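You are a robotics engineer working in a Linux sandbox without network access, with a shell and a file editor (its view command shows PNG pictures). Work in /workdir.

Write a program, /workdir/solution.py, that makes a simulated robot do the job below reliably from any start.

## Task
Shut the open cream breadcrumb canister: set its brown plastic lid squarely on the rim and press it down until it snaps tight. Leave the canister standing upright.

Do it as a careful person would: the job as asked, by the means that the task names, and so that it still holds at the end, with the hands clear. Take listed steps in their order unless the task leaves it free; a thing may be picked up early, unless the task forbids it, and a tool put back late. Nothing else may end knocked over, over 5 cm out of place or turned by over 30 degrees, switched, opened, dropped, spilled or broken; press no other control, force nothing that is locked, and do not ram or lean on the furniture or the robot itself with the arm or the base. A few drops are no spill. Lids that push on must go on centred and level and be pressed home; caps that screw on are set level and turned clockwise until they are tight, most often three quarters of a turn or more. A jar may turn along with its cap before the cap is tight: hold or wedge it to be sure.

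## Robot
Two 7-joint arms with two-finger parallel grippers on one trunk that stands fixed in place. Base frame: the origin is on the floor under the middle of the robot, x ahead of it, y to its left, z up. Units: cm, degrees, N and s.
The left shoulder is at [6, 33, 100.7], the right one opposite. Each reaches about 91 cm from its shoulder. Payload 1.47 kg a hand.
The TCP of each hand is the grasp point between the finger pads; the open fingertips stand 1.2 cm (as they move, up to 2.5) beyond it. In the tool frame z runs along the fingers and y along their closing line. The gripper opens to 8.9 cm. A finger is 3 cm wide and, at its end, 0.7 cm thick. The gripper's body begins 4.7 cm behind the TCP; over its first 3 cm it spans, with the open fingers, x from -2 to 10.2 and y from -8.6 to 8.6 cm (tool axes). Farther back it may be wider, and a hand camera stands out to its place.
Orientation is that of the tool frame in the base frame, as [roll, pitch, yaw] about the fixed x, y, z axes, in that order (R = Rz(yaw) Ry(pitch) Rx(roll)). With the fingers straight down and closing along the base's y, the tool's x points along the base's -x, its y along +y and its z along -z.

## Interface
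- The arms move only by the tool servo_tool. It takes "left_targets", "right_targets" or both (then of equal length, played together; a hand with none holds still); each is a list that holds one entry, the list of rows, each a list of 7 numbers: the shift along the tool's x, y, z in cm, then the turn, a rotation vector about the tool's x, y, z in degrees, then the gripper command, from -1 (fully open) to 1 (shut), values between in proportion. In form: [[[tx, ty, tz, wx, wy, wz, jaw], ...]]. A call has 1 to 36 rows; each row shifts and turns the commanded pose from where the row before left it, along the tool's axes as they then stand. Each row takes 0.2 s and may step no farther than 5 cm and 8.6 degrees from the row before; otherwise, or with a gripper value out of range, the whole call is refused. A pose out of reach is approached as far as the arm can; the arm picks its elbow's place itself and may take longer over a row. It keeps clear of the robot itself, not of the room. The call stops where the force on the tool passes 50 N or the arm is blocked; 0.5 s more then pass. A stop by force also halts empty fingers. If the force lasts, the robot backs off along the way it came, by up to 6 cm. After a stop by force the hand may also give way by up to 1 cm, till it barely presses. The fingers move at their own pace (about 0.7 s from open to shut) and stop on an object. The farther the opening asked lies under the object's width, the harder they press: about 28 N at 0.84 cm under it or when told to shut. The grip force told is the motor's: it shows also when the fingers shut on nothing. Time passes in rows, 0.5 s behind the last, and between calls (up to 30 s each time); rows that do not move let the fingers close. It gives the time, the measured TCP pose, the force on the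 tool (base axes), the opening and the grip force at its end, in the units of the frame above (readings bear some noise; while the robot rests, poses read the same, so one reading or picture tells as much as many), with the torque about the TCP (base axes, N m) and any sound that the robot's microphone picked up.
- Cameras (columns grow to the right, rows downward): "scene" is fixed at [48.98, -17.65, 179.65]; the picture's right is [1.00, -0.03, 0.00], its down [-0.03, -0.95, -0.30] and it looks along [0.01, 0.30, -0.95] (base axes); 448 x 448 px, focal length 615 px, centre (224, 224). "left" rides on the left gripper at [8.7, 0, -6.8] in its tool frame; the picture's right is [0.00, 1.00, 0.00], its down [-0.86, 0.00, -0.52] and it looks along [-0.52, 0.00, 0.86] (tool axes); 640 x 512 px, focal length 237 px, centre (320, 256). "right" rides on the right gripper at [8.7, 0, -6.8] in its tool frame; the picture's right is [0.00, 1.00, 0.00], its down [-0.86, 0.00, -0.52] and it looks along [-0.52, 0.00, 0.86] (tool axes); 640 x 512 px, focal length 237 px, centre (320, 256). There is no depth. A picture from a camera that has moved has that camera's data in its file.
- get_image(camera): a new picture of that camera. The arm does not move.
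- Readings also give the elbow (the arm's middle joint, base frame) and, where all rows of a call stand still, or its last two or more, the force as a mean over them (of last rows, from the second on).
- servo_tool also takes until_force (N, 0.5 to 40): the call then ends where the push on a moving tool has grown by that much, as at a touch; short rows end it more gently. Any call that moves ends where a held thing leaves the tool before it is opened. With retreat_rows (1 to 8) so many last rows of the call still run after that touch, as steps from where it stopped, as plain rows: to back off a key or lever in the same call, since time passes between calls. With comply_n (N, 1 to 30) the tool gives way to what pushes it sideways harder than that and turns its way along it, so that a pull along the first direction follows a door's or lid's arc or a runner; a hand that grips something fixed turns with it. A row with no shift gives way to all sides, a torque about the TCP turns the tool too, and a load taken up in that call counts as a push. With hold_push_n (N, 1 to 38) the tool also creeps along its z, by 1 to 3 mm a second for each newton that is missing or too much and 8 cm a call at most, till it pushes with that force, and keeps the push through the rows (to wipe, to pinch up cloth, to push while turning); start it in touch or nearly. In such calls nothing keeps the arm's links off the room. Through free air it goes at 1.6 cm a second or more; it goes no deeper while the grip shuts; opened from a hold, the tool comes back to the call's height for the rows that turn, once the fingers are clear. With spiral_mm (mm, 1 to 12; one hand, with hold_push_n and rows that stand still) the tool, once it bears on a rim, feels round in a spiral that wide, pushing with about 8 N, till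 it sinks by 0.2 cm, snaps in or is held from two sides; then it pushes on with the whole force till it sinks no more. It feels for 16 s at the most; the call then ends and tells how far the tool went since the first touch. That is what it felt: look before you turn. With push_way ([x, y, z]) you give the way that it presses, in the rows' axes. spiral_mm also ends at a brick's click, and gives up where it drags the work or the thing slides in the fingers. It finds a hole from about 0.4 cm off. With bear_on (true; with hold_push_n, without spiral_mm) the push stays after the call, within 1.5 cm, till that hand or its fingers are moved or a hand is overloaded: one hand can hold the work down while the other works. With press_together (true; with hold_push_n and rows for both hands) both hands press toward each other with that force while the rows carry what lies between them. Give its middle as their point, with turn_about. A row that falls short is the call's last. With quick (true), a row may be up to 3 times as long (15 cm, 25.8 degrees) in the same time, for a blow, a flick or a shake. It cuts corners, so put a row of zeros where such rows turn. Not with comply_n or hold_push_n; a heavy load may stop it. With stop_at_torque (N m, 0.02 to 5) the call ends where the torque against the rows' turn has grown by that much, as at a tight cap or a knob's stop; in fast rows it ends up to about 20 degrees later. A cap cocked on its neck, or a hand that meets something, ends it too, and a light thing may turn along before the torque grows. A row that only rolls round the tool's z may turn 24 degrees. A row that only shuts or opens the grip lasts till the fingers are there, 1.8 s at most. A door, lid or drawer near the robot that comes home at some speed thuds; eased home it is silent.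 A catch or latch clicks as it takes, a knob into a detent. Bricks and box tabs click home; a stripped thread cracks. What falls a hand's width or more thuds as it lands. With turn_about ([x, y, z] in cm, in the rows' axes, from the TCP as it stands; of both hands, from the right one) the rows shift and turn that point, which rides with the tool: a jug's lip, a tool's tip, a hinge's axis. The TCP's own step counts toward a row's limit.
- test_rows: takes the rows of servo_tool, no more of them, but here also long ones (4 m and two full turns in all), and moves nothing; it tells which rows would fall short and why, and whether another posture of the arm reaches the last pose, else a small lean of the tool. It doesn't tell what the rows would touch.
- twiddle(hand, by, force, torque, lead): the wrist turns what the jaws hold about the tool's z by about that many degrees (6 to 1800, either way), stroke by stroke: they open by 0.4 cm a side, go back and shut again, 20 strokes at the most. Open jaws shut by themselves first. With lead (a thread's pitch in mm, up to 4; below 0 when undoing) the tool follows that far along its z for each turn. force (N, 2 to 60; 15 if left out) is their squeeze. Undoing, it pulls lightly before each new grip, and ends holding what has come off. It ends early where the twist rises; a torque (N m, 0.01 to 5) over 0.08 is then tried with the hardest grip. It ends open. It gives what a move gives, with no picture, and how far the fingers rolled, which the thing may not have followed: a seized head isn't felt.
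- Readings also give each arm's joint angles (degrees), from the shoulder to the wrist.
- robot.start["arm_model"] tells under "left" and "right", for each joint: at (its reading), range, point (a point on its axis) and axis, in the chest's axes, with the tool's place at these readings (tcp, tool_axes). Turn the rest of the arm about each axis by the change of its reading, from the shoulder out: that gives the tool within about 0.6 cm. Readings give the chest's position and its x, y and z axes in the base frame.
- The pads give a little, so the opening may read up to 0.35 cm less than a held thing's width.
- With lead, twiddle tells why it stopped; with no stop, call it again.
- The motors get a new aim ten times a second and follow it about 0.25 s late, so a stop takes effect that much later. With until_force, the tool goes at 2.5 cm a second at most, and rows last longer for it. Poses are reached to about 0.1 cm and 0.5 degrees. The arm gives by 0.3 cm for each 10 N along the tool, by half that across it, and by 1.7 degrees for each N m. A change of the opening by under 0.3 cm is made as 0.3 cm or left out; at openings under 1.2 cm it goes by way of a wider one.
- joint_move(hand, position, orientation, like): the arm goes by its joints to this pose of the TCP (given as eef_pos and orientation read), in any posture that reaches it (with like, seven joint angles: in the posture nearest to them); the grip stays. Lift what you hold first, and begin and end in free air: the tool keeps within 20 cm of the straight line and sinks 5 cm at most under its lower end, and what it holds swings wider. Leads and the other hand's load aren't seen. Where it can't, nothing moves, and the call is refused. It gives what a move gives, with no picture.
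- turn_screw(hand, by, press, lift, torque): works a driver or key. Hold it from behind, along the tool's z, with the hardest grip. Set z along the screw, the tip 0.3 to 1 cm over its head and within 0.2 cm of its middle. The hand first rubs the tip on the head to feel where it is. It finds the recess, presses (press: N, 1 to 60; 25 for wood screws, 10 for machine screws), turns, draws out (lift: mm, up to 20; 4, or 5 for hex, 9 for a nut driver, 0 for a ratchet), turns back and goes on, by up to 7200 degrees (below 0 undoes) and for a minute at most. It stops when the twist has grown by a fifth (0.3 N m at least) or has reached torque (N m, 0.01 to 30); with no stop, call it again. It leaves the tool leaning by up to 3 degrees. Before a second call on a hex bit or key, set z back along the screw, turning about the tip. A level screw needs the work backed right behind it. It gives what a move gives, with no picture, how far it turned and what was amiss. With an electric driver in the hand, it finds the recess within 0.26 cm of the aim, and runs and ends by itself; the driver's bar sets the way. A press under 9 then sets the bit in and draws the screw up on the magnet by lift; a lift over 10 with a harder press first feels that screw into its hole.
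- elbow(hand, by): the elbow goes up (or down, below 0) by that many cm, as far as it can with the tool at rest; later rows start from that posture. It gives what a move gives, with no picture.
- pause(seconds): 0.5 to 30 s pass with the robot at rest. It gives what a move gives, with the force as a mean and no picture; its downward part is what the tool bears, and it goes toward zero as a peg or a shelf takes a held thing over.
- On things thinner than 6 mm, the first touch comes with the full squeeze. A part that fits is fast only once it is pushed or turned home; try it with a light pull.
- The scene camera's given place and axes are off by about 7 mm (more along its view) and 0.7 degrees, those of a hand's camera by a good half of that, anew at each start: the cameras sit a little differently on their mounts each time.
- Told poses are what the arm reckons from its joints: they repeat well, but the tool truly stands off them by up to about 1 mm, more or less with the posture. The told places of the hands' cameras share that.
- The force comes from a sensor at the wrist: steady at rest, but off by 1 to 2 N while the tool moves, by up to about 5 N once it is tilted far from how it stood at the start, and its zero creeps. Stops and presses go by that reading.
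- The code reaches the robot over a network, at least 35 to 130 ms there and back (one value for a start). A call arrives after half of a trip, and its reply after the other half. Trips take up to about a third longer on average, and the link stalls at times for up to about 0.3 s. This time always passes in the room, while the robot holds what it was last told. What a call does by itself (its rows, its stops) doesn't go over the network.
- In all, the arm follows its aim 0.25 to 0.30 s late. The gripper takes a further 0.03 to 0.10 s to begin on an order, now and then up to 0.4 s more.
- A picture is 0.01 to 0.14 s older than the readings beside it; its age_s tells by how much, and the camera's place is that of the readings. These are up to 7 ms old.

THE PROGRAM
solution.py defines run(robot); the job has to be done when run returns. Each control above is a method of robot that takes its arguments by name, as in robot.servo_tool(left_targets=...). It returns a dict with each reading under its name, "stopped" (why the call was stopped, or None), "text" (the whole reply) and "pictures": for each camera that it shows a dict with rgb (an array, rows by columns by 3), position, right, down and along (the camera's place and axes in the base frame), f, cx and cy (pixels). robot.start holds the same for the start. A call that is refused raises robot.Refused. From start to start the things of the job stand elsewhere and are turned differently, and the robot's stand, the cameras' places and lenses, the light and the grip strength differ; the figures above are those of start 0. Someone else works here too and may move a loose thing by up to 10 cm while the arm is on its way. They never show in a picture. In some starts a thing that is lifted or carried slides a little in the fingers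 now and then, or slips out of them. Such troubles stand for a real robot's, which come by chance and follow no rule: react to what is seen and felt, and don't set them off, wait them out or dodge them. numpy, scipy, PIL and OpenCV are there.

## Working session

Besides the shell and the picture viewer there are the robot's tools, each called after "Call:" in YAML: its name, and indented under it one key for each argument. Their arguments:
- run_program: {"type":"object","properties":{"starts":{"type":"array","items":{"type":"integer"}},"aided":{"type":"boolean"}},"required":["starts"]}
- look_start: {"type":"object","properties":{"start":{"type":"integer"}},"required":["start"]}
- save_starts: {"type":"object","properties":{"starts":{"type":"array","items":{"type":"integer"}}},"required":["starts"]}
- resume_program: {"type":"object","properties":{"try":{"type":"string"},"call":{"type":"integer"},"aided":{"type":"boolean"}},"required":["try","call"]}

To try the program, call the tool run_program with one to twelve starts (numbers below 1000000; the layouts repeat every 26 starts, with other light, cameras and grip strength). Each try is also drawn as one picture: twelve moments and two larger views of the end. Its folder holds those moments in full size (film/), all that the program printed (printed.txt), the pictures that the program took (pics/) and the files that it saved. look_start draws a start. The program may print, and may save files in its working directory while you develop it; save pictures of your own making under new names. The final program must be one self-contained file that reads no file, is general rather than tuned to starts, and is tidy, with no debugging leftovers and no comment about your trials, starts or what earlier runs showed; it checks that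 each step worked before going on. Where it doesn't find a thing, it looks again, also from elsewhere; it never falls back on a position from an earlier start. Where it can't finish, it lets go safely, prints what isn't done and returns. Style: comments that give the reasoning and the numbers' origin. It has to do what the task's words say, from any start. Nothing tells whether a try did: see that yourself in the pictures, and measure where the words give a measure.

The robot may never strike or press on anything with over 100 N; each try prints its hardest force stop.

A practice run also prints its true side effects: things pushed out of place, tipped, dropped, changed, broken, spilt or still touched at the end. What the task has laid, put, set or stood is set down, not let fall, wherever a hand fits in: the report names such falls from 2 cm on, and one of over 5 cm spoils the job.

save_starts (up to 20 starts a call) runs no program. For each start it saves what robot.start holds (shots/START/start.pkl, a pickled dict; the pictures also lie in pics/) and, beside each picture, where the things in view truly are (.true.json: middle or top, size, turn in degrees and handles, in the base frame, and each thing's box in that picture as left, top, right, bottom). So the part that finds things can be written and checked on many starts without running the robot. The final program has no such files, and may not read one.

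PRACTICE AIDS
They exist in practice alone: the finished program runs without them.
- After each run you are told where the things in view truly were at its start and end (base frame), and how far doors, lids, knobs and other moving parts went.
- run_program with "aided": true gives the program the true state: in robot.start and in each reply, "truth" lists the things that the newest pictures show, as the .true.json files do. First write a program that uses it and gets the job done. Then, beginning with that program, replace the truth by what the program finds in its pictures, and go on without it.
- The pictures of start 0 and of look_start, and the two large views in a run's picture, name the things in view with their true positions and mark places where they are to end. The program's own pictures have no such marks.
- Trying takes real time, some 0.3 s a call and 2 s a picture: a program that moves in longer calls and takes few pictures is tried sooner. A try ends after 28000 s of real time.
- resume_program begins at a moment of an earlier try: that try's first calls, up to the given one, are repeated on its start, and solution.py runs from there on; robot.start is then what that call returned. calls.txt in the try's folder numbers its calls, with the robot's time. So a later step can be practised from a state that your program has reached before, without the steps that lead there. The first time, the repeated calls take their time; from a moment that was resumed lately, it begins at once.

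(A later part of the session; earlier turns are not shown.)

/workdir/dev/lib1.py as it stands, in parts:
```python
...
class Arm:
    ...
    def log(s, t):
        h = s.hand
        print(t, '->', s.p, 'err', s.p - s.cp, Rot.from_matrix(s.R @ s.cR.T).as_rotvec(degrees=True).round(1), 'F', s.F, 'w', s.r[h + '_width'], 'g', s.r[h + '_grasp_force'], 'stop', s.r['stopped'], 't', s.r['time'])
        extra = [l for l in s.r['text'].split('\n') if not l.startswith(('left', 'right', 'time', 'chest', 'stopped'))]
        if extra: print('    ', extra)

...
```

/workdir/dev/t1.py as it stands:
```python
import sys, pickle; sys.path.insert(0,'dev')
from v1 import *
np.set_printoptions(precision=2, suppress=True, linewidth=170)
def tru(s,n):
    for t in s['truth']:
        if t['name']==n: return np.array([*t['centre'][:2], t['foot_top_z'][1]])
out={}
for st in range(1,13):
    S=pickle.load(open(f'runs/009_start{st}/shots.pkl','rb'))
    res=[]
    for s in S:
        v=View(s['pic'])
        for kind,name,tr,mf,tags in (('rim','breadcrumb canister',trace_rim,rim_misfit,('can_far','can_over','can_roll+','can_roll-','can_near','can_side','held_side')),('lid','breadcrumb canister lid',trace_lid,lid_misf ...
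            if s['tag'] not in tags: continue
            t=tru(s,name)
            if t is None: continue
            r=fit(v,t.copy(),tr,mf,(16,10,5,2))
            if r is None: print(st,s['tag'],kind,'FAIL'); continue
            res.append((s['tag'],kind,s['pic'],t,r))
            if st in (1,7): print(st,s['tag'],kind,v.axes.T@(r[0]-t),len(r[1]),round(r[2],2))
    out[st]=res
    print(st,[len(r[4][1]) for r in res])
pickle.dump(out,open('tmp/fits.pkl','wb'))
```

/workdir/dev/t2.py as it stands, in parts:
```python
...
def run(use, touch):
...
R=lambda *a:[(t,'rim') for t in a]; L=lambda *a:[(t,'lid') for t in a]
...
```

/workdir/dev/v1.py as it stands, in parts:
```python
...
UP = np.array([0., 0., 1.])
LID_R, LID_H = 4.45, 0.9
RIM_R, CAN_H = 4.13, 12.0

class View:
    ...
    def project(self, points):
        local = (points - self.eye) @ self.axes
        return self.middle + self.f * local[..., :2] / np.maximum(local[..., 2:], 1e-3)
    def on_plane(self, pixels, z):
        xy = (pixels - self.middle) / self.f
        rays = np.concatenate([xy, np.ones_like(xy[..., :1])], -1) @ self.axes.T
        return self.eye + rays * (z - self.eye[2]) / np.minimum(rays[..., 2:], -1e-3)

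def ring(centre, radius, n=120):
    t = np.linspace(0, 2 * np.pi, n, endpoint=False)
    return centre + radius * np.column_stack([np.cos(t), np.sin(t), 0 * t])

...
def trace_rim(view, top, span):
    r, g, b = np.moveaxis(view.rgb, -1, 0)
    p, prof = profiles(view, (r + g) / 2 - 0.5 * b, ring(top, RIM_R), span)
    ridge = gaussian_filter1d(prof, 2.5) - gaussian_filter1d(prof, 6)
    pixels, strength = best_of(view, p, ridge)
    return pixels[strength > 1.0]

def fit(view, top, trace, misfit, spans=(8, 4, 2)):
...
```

```bash
cd /workdir; sed -i 's/LID_R, LID_H = 4.45, 0.9/LID_R, LID_H = 4.41, 0.9/; s/RIM_R, CAN_H = 4.13, 12.0/RIM_R, CAN_H = 4.10, 12.0/' dev/v1.py; python3 dev/t1.py >/dev/null; cat >> dev/t2.py <<'EOF'
print('---')
VERB=1
run(R('can_far','can_over','can_roll+','can_roll-','can_near','can_side')+L('lid_far','lid_near'),1)
EOF
python3 dev/t2.py | tail -25
```

```text
mean [ 0.01  0.06 -0.07  0.03  0.03 -0.19  0.02 -0.   -0.08  0.01  0.02  0.    0.05  0.05 -0.18]
std  [0.25 0.12 0.29 0.22 0.15 0.29 0.05 0.04 0.06 0.03 0.04 0.05 0.23 0.15 0.29]
mean [-0.14  0.02  0.1  -0.11  0.04 -0.02  0.02  0.02 -0.08  0.01  0.02  0.   -0.09  0.05 -0.01]
std  [0.07 0.09 0.05 0.08 0.08 0.02 0.04 0.02 0.06 0.03 0.04 0.05 0.07 0.07 0.05]
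mean [-0.07  0.03  0.04 -0.05  0.03 -0.08  0.02  0.01 -0.08  0.01  0.02  0.   -0.02  0.04 -0.07]
std  [0.09 0.1  0.08 0.05 0.07 0.1  0.06 0.03 0.06 0.03 0.04 0.05 0.09 0.09 0.1 ]
mean [-0.1   0.02  0.09 -0.08  0.03 -0.04  0.02  0.01 -0.08  0.01  0.02  0.   -0.05  0.04 -0.02]
std  [0.06 0.1  0.04 0.05 0.08 0.03 0.06 0.03 0.06 0.03 0.04 0.05 0.07 0.08 0.04]
mean [-0.11  0.02  0.08 -0.08  0.03 -0.04  0.02  0.02 -0.08  0.01  0.02  0.   -0.06  0.04 -0.03]
std  [0.06 0.1  0.04 0.05 0.07 0.04 0.03 0.03 0.06 0.03 0.04 0.05 0.06 0.07 0.04]
---
 1 [ 0.1   0.33  0.31  0.17 -0.19 -0.24] [-0.28  0.02  0.12] [-0.14  0.04 -0.03] [ 0.09  0.06 -0.03] [ 0.   -0.04  0.15] [-0.18  0.07  0.07]
 2 [-0.16  0.   -0.78  0.15  0.46 -0.19] [-0.03  0.01  0.06] [-0.06  0.06 -0.05] [ 0.01  0.04 -0.08] [-0.01  0.01  0.02] [ 0.04  0.05 -0.05]
 3 [ 0.19  0.22 -0.15 -0.18  0.13  0.36] [-0.19 -0.01  0.25] [-0.28 -0.1  -0.02] [ 0.   -0.01 -0.17] [0.   0.02 0.02] [-0.16  0.    0.07]
 4 [ 0.28 -0.21 -0.38  0.44  0.1   0.1 ] [-0.12  0.01  0.03] [-0.07  0.02 -0.05] [0.   0.02 0.01] [ 0.01 -0.01 -0.03] [-0.01  0.02 -0.05]
 5 [-0.13  0.23 -0.81  0.13  0.27  0.21] [-0.2   0.04  0.03] [-0.19  0.09 -0.06] [-0.03 -0.01  0.03] [ 0.04  0.06 -0.01] [-0.15  0.09 -0.04]
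 6 [ 0.02  0.49  0.24 -0.2   0.1   0.42] [-0.13  0.16  0.17] [-0.1   0.18  0.04] [-0.02 -0.04 -0.09] [0.08 0.11 0.01] [-0.07  0.13  0.03]
 7 [-0.06  0.57 -0.49  0.17 -0.39 -0.36] [-0.1   0.04  0.07] [-0.07  0.05 -0.05] [ 0.03  0.01 -0.1 ] [ 0.03  0.03 -0.05] [-0.12  0.07 -0.11]
 8 [-0.02  0.26 -0.26  0.02  0.15  0.08] [-0.1  -0.14  0.1 ] [-0.05 -0.12 -0.03] [ 0.02  0.03 -0.15] [-0.01  0.01 -0.01] [-0.03 -0.12 -0.  ]
 9 [ 0.02  0.32  0.05  0.25 -0.16  0.22] [-0.15 -0.04  0.05] [-0.11 -0.   -0.03] [ 0.02  0.04 -0.08] [-0.    0.01 -0.01] [-0.04 -0.01 -0.02]
10 [ 0.    0.34  0.23  0.26 -0.26  0.26] [-0.17 -0.1   0.09] [-0.13  0.01 -0.02] [ 0.02  0.05 -0.1 ] [ 0.01  0.   -0.03] [-0.15  0.05 -0.03]
11 [-0.17  0.2  -0.35  0.21 -0.67  0.  ] [-0.07 -0.02  0.1 ] [-0.1   0.02 -0.01] [ 0.01  0.01 -0.12] [-0.05  0.1  -0.03] [-0.11  0.06 -0.  ]
12 [-0.19 -0.3   0.45  0.15 -0.14 -0.42] [-0.05  0.2   0.11] [0.02 0.16 0.03] [ 0.04  0.03 -0.05] [-0.02 -0.01 -0.  ] [-0.03  0.17 -0.  ]
mean [-0.13  0.01  0.1  -0.11  0.03 -0.02  0.02  0.02 -0.08  0.01  0.02  0.   -0.08  0.05 -0.01]
std  [0.07 0.09 0.06 0.07 0.08 0.03 0.03 0.03 0.06 0.03 0.04 0.05 0.07 0.07 0.05]
```

```bash
cd /workdir; cat > dev/t4.py <<'EOF'
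import sys, pickle; sys.path.insert(0,'dev')
from v1 import *
F=pickle.load(open('tmp/fits.pkl','rb'))
ims=[]
for st in (6,11,4):
    for tag,kind,pic,t,r in F[st]:
        if kind=='rim' and tag in('can_side','held_side'):
            v=View(pic); c=v.project(r[0]); K=3
            x0,y0=int(c[0])-105,int(c[1])-105
            im=cv2.warpAffine(pic['rgb'],np.array([[K,0,-x0*K],[0,K,-y0*K]],float),(210*K,210*K),flags=cv2.INTER_CUBIC)
            for p in trace_rim(v,r[0],2): cv2.circle(im,tuple(np.round((p-[x0,y0])*K).astype(int)),1,(255,0,0),-1)
            for p in r[1]: cv2.circle(im,tuple(np.round((p-[x0,y0])*K).astype(int)),1,(0,0,255),-1)
            ims.append(im)
m=np.hstack([np.vstack(ims[i*2:i*2+2]) for i in range(3)])
cv2.imwrite('tmp/m.png',m[...,::-1])
EOF
python3 dev/t4.py
```

```text
(no output)
```

View /workdir/tmp/m.png

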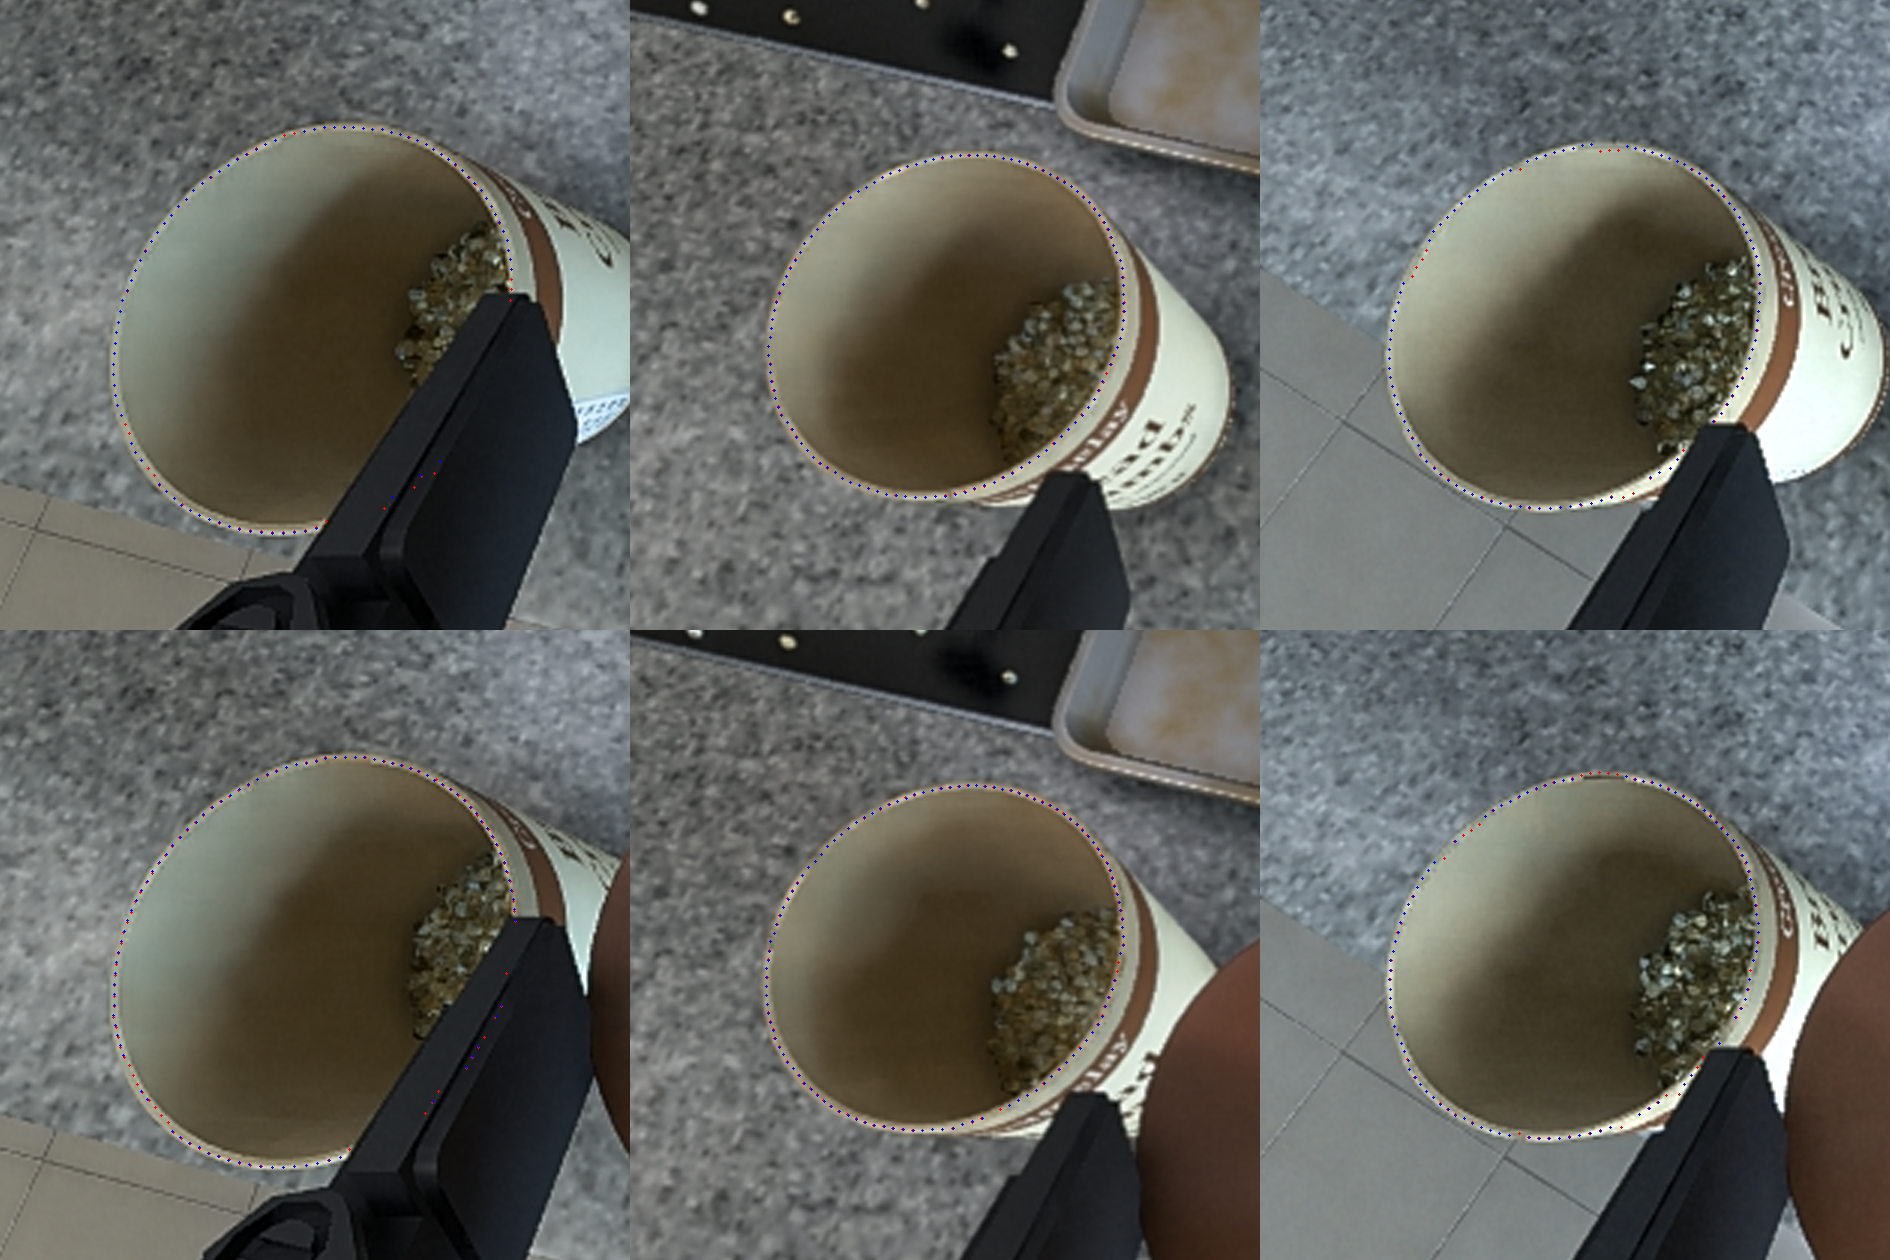

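```bash
cd /workdir; python3 -c "
import pickle,numpy as np
from scipy.spatial.transform import Rotation as Rot
np.set_printoptions(precision=2, suppress=True, linewidth=190)
for st in (6,11,4,1):
    S=pickle.load(open(f'runs/009_start{st}/shots.pkl','rb'))
    for s in S:
        pic=s['pic']; A=np.column_stack([pic[k] for k in ('right','down','along')])
        if s['tag'] in ('can_near','can_side','held_side','can_over','lid_near','held_over'): print(st,s['tag'],s['p'],s['R'].T@(pic['position']-s['p']),Rot.from_matrix(s['R'].T@A).as_rotvec(degrees=True),pic['age_s'])
"; grep -A0 -E "^go" runs/009_start6/printed.txt | cut -c1-200 | sed -n '5,16p'
```

```text
6 can_over [ 61.86  11.25 109.08] [ 8.63 -0.05 -6.75] [-24.35 -24.56  87.59] 0.068
6 can_near [ 62.64  10.91 105.19] [ 8.67 -0.05 -6.77] [-24.35 -24.58  87.6 ] 0.08
6 can_side [ 56.37   1.92 106.55] [ 8.61  0.02 -6.78] [-24.43 -24.47  87.66] 0.07
6 lid_near [46.04 -7.72 93.42] [ 8.65 -0.06 -6.77] [-24.47 -24.54  87.59] 0.071
6 held_side [ 56.36   1.84 106.47] [ 8.64 -0.08 -6.77] [-24.36 -24.53  87.56] 0.07
6 held_over [ 62.7   10.81 105.13] [ 8.65 -0.05 -6.78] [-24.36 -24.49  87.57] 0.069
11 can_over [ 49.42  53.97 109.03] [ 8.61 -0.05 -6.74] [-24.44 -24.43  87.5 ] 0.078
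11 can_near [ 50.22  54.29 105.22] [ 8.66 -0.07 -6.74] [-24.4  -24.37  87.5 ] 0.104
11 can_side [ 48.12  43.5  106.48] [ 8.66 -0.   -6.76] [-24.46 -24.44  87.55] 0.084
11 lid_near [42.89 32.15 93.46] [ 8.66 -0.02 -6.77] [-24.45 -24.38  87.55] 0.097
11 held_side [ 48.27  43.48 106.57] [ 8.65 -0.07 -6.75] [-24.42 -24.41  87.51] 0.095
11 held_over [ 50.19  54.27 105.21] [ 8.67 -0.02 -6.74] [-24.43 -24.42  87.52] 0.074
4 can_over [ 71.26  24.33 109.01] [ 8.65 -0.01 -6.72] [-24.49 -24.53  87.53] 0.031
4 can_near [ 72.08  24.23 105.17] [ 8.67 -0.05 -6.75] [-24.44 -24.44  87.55] 0.046
4 can_side [ 65.98  15.06 106.47] [ 8.69 -0.04 -6.78] [-24.45 -24.48  87.57] 0.052
4 lid_near [49.34 -4.44 93.4 ] [ 8.69  0.06 -6.76] [-24.47 -24.42  87.6 ] 0.048
4 held_side [ 66.    15.16 106.47] [ 8.69  0.01 -6.74] [-24.46 -24.45  87.6 ] 0.052
4 held_over [ 72.24  24.17 105.18] [ 8.7  -0.01 -6.73] [-24.46 -24.44  87.58] 0.031
1 can_over [ 82.52   7.26 109.09] [ 8.66  0.04 -6.78] [-24.5  -24.38  87.56] 0.122
1 can_near [ 83.37   6.98 105.13] [ 8.61  0.07 -6.78] [-24.54 -24.34  87.58] 0.128
1 can_side [ 74.07   0.98 106.5 ] [ 8.63 -0.02 -6.73] [-24.56 -24.42  87.53] 0.111
1 lid_near [ 49.46 -11.25  93.38] [ 8.66  0.02 -6.75] [-24.57 -24.36  87.62] 0.134
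1 held_side [ 74.13   1.03 106.47] [ 8.68  0.02 -6.82] [-24.47 -24.36  87.63] 0.119
1 held_over [ 83.31   6.91 105.05] [ 8.63  0.08 -6.78] [-24.49 -24.36  87.61] 0.111
go [ 61.84  11.23 109.  ] -> [ 61.86  11.2  108.96] err [ 0.02 -0.03 -0.04] [ 0.2  0.  -0.3] F [-1.1 -0.8  1.9] w 8.88 g 0.0 q [25, -4, -3, 122, 0, 17, -40] t 8.6
--
go [ 61.84  11.23 109.  ] -> [ 61.89  11.22 108.94] err [ 0.05 -0.01 -0.06] [-0.2 -0.2 -0.1] F [-1.5 -0.9  2.1] w 8.88 g 0.1 q [19, -4, 2, 122, 1, 16, 39] t 11.2
--
go [ 62.68  10.9  105.2 ] -> [ 62.64  10.91 105.19] err [-0.04  0.01 -0.01] [-0.1 -0.2 -0.1] F [-1.7 -0.7  1.7] w 8.88 g 0.1 q [20, 0, 1, 124, 0, 11, 0] t 12.9
--
go [ 56.33   1.91 106.5 ] -> [ 56.37   1.92 106.55] err [0.04 0.01 0.05] [ 0.1 -0.2  0.1] F [-0.9 -0.7  1.6] w 8.88 g 0.1 q [25, -4, 7, 126, 1, 13, 0] t 14.2
--
go [ 46.7   -8.46 106.4 ] -> [ 46.76  -8.45 106.43] err [0.06 0.01 0.03] [-0.1 -0.2 -0.2] F [-1.1 -1.   2.6] w 8.88 g 0.0 q [33, -6, 13, 128, 5, 12, -4] t 16.4
--
go [ 46.7   -8.46 106.4 ] -> [ 46.74  -8.5  106.44] err [ 0.04 -0.04  0.04] [-0.2  0.1  0. ] F [-0.5 -0.4  1.6] w 8.88 g 0.1 q [35, -1, 10, 114, 1, 37, -40] t 19.1
--
```

Call:
save_starts:
  starts: [26,27,28,29,30,31,32,33,34,35,36,37,38,52,53,54,55,56,57,58]

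```text
shots/26: start.pkl, pics/000_scene.true.json, pics/000_right.true.json, pics/000_left.true.json
shots/27: start.pkl, pics/000_scene.true.json, pics/000_right.true.json, pics/000_left.true.json
shots/28: start.pkl, pics/000_scene.true.json, pics/000_right.true.json, pics/000_left.true.json
shots/29: start.pkl, pics/000_scene.true.json, pics/000_right.true.json, pics/000_left.true.json
shots/30: start.pkl, pics/000_scene.true.json, pics/000_right.true.json, pics/000_left.true.json
shots/31: start.pkl, pics/000_scene.true.json, pics/000_right.true.json, pics/000_left.true.json
shots/32: start.pkl, pics/000_scene.true.json, pics/000_right.true.json, pics/000_left.true.json
shots/33: start.pkl, pics/000_scene.true.json, pics/000_right.true.json, pics/000_left.true.json
shots/34: start.pkl, pics/000_scene.true.json, pics/000_right.true.json, pics/000_left.true.json
shots/35: start.pkl, pics/000_scene.true.json, pics/000_right.true.json, pics/000_left.true.json
shots/36: start.pkl, pics/000_scene.true.json, pics/000_right.true.json, pics/000_left.true.json
shots/37: start.pkl, pics/000_scene.true.json, pics/000_right.true.json, pics/000_left.true.json
shots/38: start.pkl, pics/000_scene.true.json, pics/000_right.true.json, pics/000_left.true.json
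shots/52: start.pkl, pics/000_scene.true.json, pics/000_right.true.json, pics/000_left.true.json
shots/53: start.pkl, pics/000_scene.true.json, pics/000_right.true.json, pics/000_left.true.json
shots/54: start.pkl, pics/000_scene.true.json, pics/000_right.true.json, pics/000_left.true.json
shots/55: start.pkl, pics/000_scene.true.json, pics/000_right.true.json, pics/000_left.true.json
shots/56: start.pkl, pics/000_scene.true.json, pics/000_right.true.json, pics/000_left.true.json
shots/57: start.pkl, pics/000_scene.true.json, pics/000_right.true.json, pics/000_left.true.json
shots/58: start.pkl, pics/000_scene.true.json, pics/000_right.true.json, pics/000_left.true.json
```

Call:
save_starts:
  starts: [59,60,61,62,63,64,78,79,80,81,82,83,84,85,86,87,88,89,90,104]

```text
shots/59: start.pkl, pics/000_scene.true.json, pics/000_right.true.json, pics/000_left.true.json
shots/60: start.pkl, pics/000_scene.true.json, pics/000_right.true.json, pics/000_left.true.json
shots/61: start.pkl, pics/000_scene.true.json, pics/000_right.true.json, pics/000_left.true.json
shots/62: start.pkl, pics/000_scene.true.json, pics/000_right.true.json, pics/000_left.true.json
shots/63: start.pkl, pics/000_scene.true.json, pics/000_right.true.json, pics/000_left.true.json
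shots/64: start.pkl, pics/000_scene.true.json, pics/000_right.true.json, pics/000_left.true.json
shots/78: start.pkl, pics/000_scene.true.json, pics/000_right.true.json, pics/000_left.true.json
shots/79: start.pkl, pics/000_scene.true.json, pics/000_right.true.json, pics/000_left.true.json
shots/80: start.pkl, pics/000_scene.true.json, pics/000_right.true.json, pics/000_left.true.json
shots/81: start.pkl, pics/000_scene.true.json, pics/000_right.true.json, pics/000_left.true.json
shots/82: start.pkl, pics/000_scene.true.json, pics/000_right.true.json, pics/000_left.true.json
shots/83: start.pkl, pics/000_scene.true.json, pics/000_right.true.json, pics/000_left.true.json
shots/84: start.pkl, pics/000_scene.true.json, pics/000_right.true.json, pics/000_left.true.json
shots/85: start.pkl, pics/000_scene.true.json, pics/000_right.true.json, pics/000_left.true.json
shots/86: start.pkl, pics/000_scene.true.json, pics/000_right.true.json, pics/000_left.true.json
shots/87: start.pkl, pics/000_scene.true.json, pics/000_right.true.json, pics/000_left.true.json
shots/88: start.pkl, pics/000_scene.true.json, pics/000_right.true.json, pics/000_left.true.json
shots/89: start.pkl, pics/000_scene.true.json, pics/000_right.true.json, pics/000_left.true.json
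shots/90: start.pkl, pics/000_scene.true.json, pics/000_right.true.json, pics/000_left.true.json
shots/104: start.pkl, pics/000_scene.true.json, pics/000_right.true.json, pics/000_left.true.json
```

```bash
cd /workdir; cat > dev/v2.py <<'EOF'
from v1 import *
from scipy.signal import fftconvolve

def redness(rgb):
    r, g, b = np.moveaxis(np.log(rgb + 6), -1, 0)
    return (r - g) - 0.4 * np.abs(g - b)

def mean_colour(view, top, radii):
    uv = view.project(np.vstack([ring(top, r, 24) for r in radii]))
    h, w = view.rgb.shape[:2]
    uv = np.clip(np.round(uv).astype(int), 0, (w - 1, h - 1))
    return np.median(view.rgb[uv[:, 1], uv[:, 0]], axis=0)

def lid_candidates(view):
    red = redness(cv2.GaussianBlur(view.rgb, (0, 0), 1.2))
    disc = cv2.getStructuringElement(cv2.MORPH_ELLIPSE, (13, 13))
    out = []
    for level in (0.2, 0.1, 0.3):
        mask = cv2.morphologyEx((red > level).astype(np.uint8), cv2.MORPH_OPEN, disc)
        for c in cv2.findContours(mask, cv2.RETR_EXTERNAL, cv2.CHAIN_APPROX_NONE)[0]:
            if cv2.contourArea(c) < 400: continue
            flat = view.on_plane(c[:, 0].astype(float), view.eye[2] - 100) - view.eye
            (x, y), r = cv2.minEnclosingCircle(flat[:, :2].astype(np.float32))
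            out.append(view.eye + np.array([x, y, -100]) * LID_R / r)
    return out

def rim_candidates(view, z, cell=0.12):
    h, w = view.rgb.shape[:2]
    corners = view.on_plane(np.array([[0, 0], [w, 0], [0, h], [w, h]], float), z)[:, :2]
    reach = 1.6 * (view.eye[2] - z) + 5
    lo = np.maximum(corners.min(0), view.eye[:2] - reach); hi = np.minimum(corners.max(0), view.eye[:2] + reach)
    gx, gy = np.meshgrid(np.arange(lo[0], hi[0], cell), np.arange(lo[1], hi[1], cell))
    uv = view.project(np.dstack([gx, gy, np.full_like(gx, z)])).astype(np.float32)
    r, g, b = np.moveaxis(view.rgb, -1, 0)
    plan = cv2.remap((r + g) / 2 - 0.8 * b, uv[..., 0], uv[..., 1], cv2.INTER_LINEAR, borderMode=cv2.BORDER_REPLICATE)
    dy, dx = np.gradient(cv2.GaussianBlur(plan, (0, 0), 1.0))
    grad = dx + 1j * dy
    field = grad ** 2 / (np.abs(grad) ** 2 + 1.5 ** 2)
    t = np.arange(-42, 43) * cell
    offset = t + 1j * t[:, None]
    band = np.exp(-0.5 * ((np.abs(offset) - RIM_R - 0.05) / 0.18) ** 2)
    score = fftconvolve(field, band * np.exp(-2j * np.angle(offset)) / band.sum(), mode='same').real
    out = []
    for _ in range(4):
        i, j = np.unravel_index(score.argmax(), score.shape)
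        out.append((score[i, j], np.array([gx[i, j], gy[i, j], z])))
        score[np.hypot(gx - gx[i, j], gy - gy[i, j]) < 2.5] = -1
    return out
EOF
cat > dev/t5.py <<'EOF'
import sys, pickle, json, glob, time; sys.path.insert(0,'dev')
from v2 import *
np.set_printoptions(precision=2, suppress=True, linewidth=190)
def tru(things,n):
    for t in things:
        if t['name']==n: return np.array([*t['centre'][:2], t['foot_top_z'][1]])
items=[]
for d in sorted(glob.glob('shots/*'),key=lambda s:int(s.split('/')[1])):
    S=pickle.load(open(d+'/start.pkl','rb')); th=json.load(open(d+'/pics/000_scene.true.json'))['things']
    items.append((d,S['pictures']['scene'],th))
for name,pic,th in items:
    v=View(pic); L=tru(th,'breadcrumb canister lid'); C=tru(th,'breadcrumb canister')
    t0=time.time()
    ls=[]
    for c in lid_candidates(v):
        r=fit(v,c,trace_lid,lid_misfit,(5,3,2))
        if r: ls.append((len(r[1]),r[0]))
    good=[l for l in ls if np.linalg.norm((l[1]-L)[:2])<3]; bad=[(l[0],round(l[1][2])) for l in ls if np.linalg.norm((l[1]-L)[:2])>=3]
    z=good[0][1][2]+11.1
    rs=[]
    for s,c in rim_candidates(v,z):
        r=fit(v,c,trace_rim,rim_misfit,(3,2))
        col=mean_colour(v,c,(1.5,2.5,3.3)); lc=np.log(col+6)
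        rs.append('%s%.2f/%s/%.1f/(%.2f %.2f)'%('*' if np.linalg.norm((c-C)[:2])<3 else '',s,len(r[1]) if r else 0,r[0][2]-z if r else 0,lc[0]-lc[1],lc[1]-lc[2]))
    print(name[6:],[g[0] for g in good],good[0][1]-L,bad,*rs[:2])
EOF
python3 dev/t5.py
```

```text
0 [120, 120] [ 0.14 -0.45 -0.1 ] [] *0.70/106/0.5/(0.17 0.35) 0.54/112/-8.0/(0.36 0.21)
1 [120, 120] [-1.08 -1.02 -0.35] [] 0.75/88/-11.2/(0.38 0.23) *0.69/114/0.6/(0.11 0.25)
2 [120, 120] [ 0.29  0.45 -1.08] [] *0.77/120/0.7/(0.13 0.31) 0.55/37/-0.5/(0.41 0.31)
3 [120, 120] [-0.33  0.52  1.19] [] *0.79/120/-0.2/(0.19 0.38) 0.47/43/0.6/(0.40 0.26)
4 [120, 120] [ 1.06 -0.77  0.18] [] *0.71/120/1.0/(0.13 0.30) 0.70/101/-10.0/(0.43 0.32)
5 [120, 120] [-0.03  1.24 -0.97] [] 0.60/104/-7.3/(0.33 0.16) *0.56/118/0.6/(0.11 0.35)
6 [120, 120] [-0.27 -0.01 -0.16] [] *0.67/112/0.5/(0.08 0.32) 0.59/91/-7.9/(0.39 0.26)
7 [120, 120] [-0.16  0.68  0.65] [] *0.77/120/0.4/(0.10 0.29) 0.59/91/-7.9/(0.40 0.28)
8 [120, 120] [-0.07 -0.83  1.36] [] *0.76/120/0.7/(0.14 0.31) 0.61/93/-8.9/(0.41 0.30)
9 [120, 120, 120] [ 1.06 -1.49 -1.24] [] 0.73/95/-11.2/(0.44 0.33) *0.71/120/1.8/(0.07 0.26)
10 [120, 120] [-0.88 -0.19 -0.8 ] [] 0.69/84/-7.5/(0.40 0.25) *0.69/120/0.9/(0.13 0.33)
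11 [120, 120] [ 0.53  0.12 -0.94] [] *0.72/108/0.9/(0.16 0.45) 0.64/95/-6.8/(0.40 0.26)
12 [120, 120] [ 0.15 -1.2   1.2 ] [] *0.74/118/0.8/(0.09 0.28) 0.59/91/-7.3/(0.43 0.29)
26 [120, 120] [ 1.23 -1.25 -1.59] [] 0.82/116/-9.7/(0.39 0.29) *0.72/120/1.2/(0.08 0.30)
27 [120, 120] [ 0.41 -1.2  -0.66] [(70, 85), (71, 85), (70, 85)] 0.75/98/-13.5/(0.41 0.30) *0.70/120/1.5/(0.09 0.25)
28 [120, 120] [ 0.99  0.55 -0.77] [] *0.73/120/0.9/(0.10 0.32) 0.54/109/-8.3/(0.42 0.31)
29 [120, 120] [ 0.81 -1.69  0.75] [] *0.76/120/0.3/(0.12 0.33) 0.52/38/1.4/(0.38 0.26)
30 [120, 120] [ 0.13 -2.19 -2.42] [(78, 89), (75, 89), (77, 89)] 0.73/106/-11.6/(0.43 0.34) *0.65/120/2.1/(0.13 0.25)
31 [120, 120] [ 1.75 -0.74 -1.48] [] 0.73/83/-11.3/(0.42 0.31) *0.69/120/1.5/(0.11 0.24)
32 [120, 120] [ 0.45  0.71 -0.9 ] [] *0.72/120/0.3/(0.14 0.37) 0.57/101/-7.5/(0.42 0.27)
33 [120, 120] [-0.94 -0.27 -0.11] [] *0.76/116/-0.1/(0.10 0.35) 0.52/45/2.9/(0.42 0.29)
34 [120, 120] [ 0.61 -2.22 -2.52] [] *0.73/120/1.0/(0.06 0.26) 0.70/109/-10.3/(0.40 0.30)
35 [120, 120] [ 0.13 -0.08 -1.11] [(74, 89), (30, 111), (42, 78), (71, 89), (42, 78), (17, 120), (73, 89), (40, 110)] 0.77/110/-13.5/(0.42 0.31) *0.63/117/2.6/(0.05 0.27)
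36 [120, 120] [-0.73 -1.61 -0.86] [] *0.68/117/1.2/(0.10 0.26) 0.67/84/-7.6/(0.41 0.29)
37 [120, 120] [-1.55 -1.68 -1.64] [] 0.85/106/-11.7/(0.36 0.26) *0.67/120/1.9/(0.12 0.34)
38 [120, 120] [0.33 0.01 0.54] [] *0.70/116/0.9/(0.07 0.24) 0.65/92/-7.7/(0.39 0.28)
52 [120, 120] [-0.43  0.22  0.48] [] *0.57/120/0.7/(0.13 0.35) 0.56/46/2.3/(0.33 0.17)
53 [120, 120] [-0.85 -0.12 -1.58] [] 0.77/107/-12.3/(0.38 0.20) *0.72/118/0.8/(0.06 0.26)
54 [120, 120] [ 0.43  0.16 -0.58] [] *0.70/120/0.4/(0.14 0.37) 0.45/37/-2.5/(0.38 0.23)
55 [120, 120] [-0.03  0.62 -0.95] [] *0.75/120/0.7/(0.08 0.33) 0.50/41/-1.0/(0.39 0.27)
56 [120, 120] [-0.1  -1.42 -0.26] [] 0.77/95/-9.9/(0.39 0.29) *0.66/120/0.7/(0.05 0.28)
57 [120, 120] [ 1.08 -1.62 -0.54] [] *0.71/120/0.2/(0.13 0.33) 0.55/45/-8.8/(0.36 0.21)
58 [120, 120] [-1.07  0.48 -2.52] [] 0.84/97/-11.9/(0.37 0.23) *0.72/120/1.8/(0.12 0.27)
59 [120, 120] [ 1.33 -0.06 -1.93] [] *0.66/118/1.0/(0.07 0.27) 0.59/100/-7.4/(0.39 0.26)
60 [120, 120] [-0.54 -1.25 -1.47] [] *0.74/120/1.0/(0.14 0.28) 0.67/100/-9.0/(0.41 0.33)
61 [120, 120] [-1.68  0.22 -2.58] [] 0.73/74/-7.5/(0.39 0.28) *0.71/118/1.0/(0.11 0.30)
62 [120, 120] [ 0.44  0.81 -0.96] [] 0.67/97/-10.2/(0.37 0.24) *0.67/120/0.7/(0.12 0.36)
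63 [120, 120] [-0.62 -0.31 -0.53] [] *0.74/120/0.9/(0.14 0.36) 0.59/111/-7.8/(0.38 0.21)
64 [120, 120, 120] [-0.49  0.44 -0.1 ] [] *0.72/118/0.7/(0.10 0.26) 0.61/90/-7.0/(0.42 0.29)
78 [120, 120] [ 0.95  1.61 -0.56] [] 0.69/110/-8.4/(0.40 0.30) *0.69/115/1.5/(0.12 0.27)
79 [120, 120] [ 0.27 -1.49 -1.6 ] [] *0.71/119/0.6/(0.11 0.25) 0.71/95/-8.6/(0.41 0.29)
80 [120, 120] [ 0.17  0.07 -0.21] [] *0.74/111/-0.0/(0.14 0.39) 0.48/40/-1.1/(0.41 0.28)
81 [120, 120, 120] [-0.15  0.21 -0.59] [] *0.76/109/0.3/(0.14 0.41) 0.48/45/4.0/(0.43 0.33)
82 [120, 120] [ 0.3  -0.1  -2.11] [] 0.71/89/-8.4/(0.39 0.28) *0.66/118/0.5/(0.09 0.31)
83 [120, 120] [-0.81 -2.05 -0.34] [] *0.75/119/-0.0/(0.14 0.36) 0.61/92/-6.9/(0.39 0.26)
84 [120, 120] [ 0.25  0.64 -2.64] [] 0.82/90/-10.9/(0.38 0.26) *0.71/120/1.4/(0.11 0.30)
85 [120, 120] [-1.37  0.38 -1.43] [] 0.86/104/-12.7/(0.37 0.24) *0.79/120/0.5/(0.14 0.31)
86 [120, 120] [-1.2  -2.08 -1.99] [] *0.75/120/1.2/(0.13 0.26) 0.68/97/-8.5/(0.42 0.30)
87 [88, 88] [ 1.21  0.29 -2.86] [(71, 88), (73, 87), (74, 88)] *0.58/120/3.1/(0.14 0.29) 0.52/95/-9.0/(0.39 0.26)
88 [120, 120] [-1.02 -0.05  0.97] [] *0.66/119/0.9/(0.13 0.33) 0.55/59/-6.0/(0.30 0.12)
89 [120, 120] [ 1.07  1.26 -0.06] [] 0.72/105/-12.5/(0.30 0.12) *0.56/120/1.5/(0.11 0.38)
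90 [120, 120, 120] [ 0.12 -0.32 -2.4 ] [] *0.76/120/1.1/(0.10 0.38) 0.62/72/-7.3/(0.41 0.26)
104 [120, 120] [0.87 0.81 0.35] [] *0.71/120/0.8/(0.12 0.29) 0.66/107/-8.7/(0.40 0.32)
```

```bash
cd /workdir; cat > dev/t6.py <<'EOF'
import sys, pickle, json, glob, time; sys.path.insert(0,'dev')
from v2 import *
ims=[]
for st in (87,35,30,27,52,89):
    pic=pickle.load(open(f'shots/{st}/start.pkl','rb'))['pictures']['scene']
    v=View(pic); im=pic['rgb'].copy()
    for c in lid_candidates(v):
        r=fit(v,c,trace_lid,lid_misfit,(5,3,2))
        if r and len(r[1])>50:
            for p in r[1]: im[int(round(p[1])),int(round(p[0]))]=(0,255,255)
            print(st,len(r[1]),mean_colour(v,r[0],(1,2,3,3.8)).round())
    ims.append(cv2.resize(im,None,fx=1.4,fy=1.4))
cv2.imwrite('tmp/m.png',np.vstack([np.hstack(ims[:3]),np.hstack(ims[3:])])[...,::-1])
EOF
python3 dev/t6.py | uniq
```

```text
87 88 [99. 65. 49.]
87 71 [122.  52.  43.]
87 88 [99. 65. 49.]
87 73 [121.  52.  42.]
87 74 [121.  52.  43.]
35 120 [111.  71.  50.]
35 74 [114.  49.  37.]
35 120 [111.  71.  49.]
35 71 [114.  49.  37.]
35 73 [114.  49.  37.]
30 120 [104.  65.  45.]
30 78 [123.  51.  42.]
30 120 [104.  65.  45.]
30 75 [123.  51.  41.]
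30 77 [123.  51.  41.]
27 120 [111.  72.  51.]
27 70 [126.  53.  42.]
27 120 [111.  72.  51.]
27 71 [126.  53.  42.]
27 70 [126.  54.  42.]
52 120 [128.  90.  75.]
89 120 [119.  88.  77.]
```

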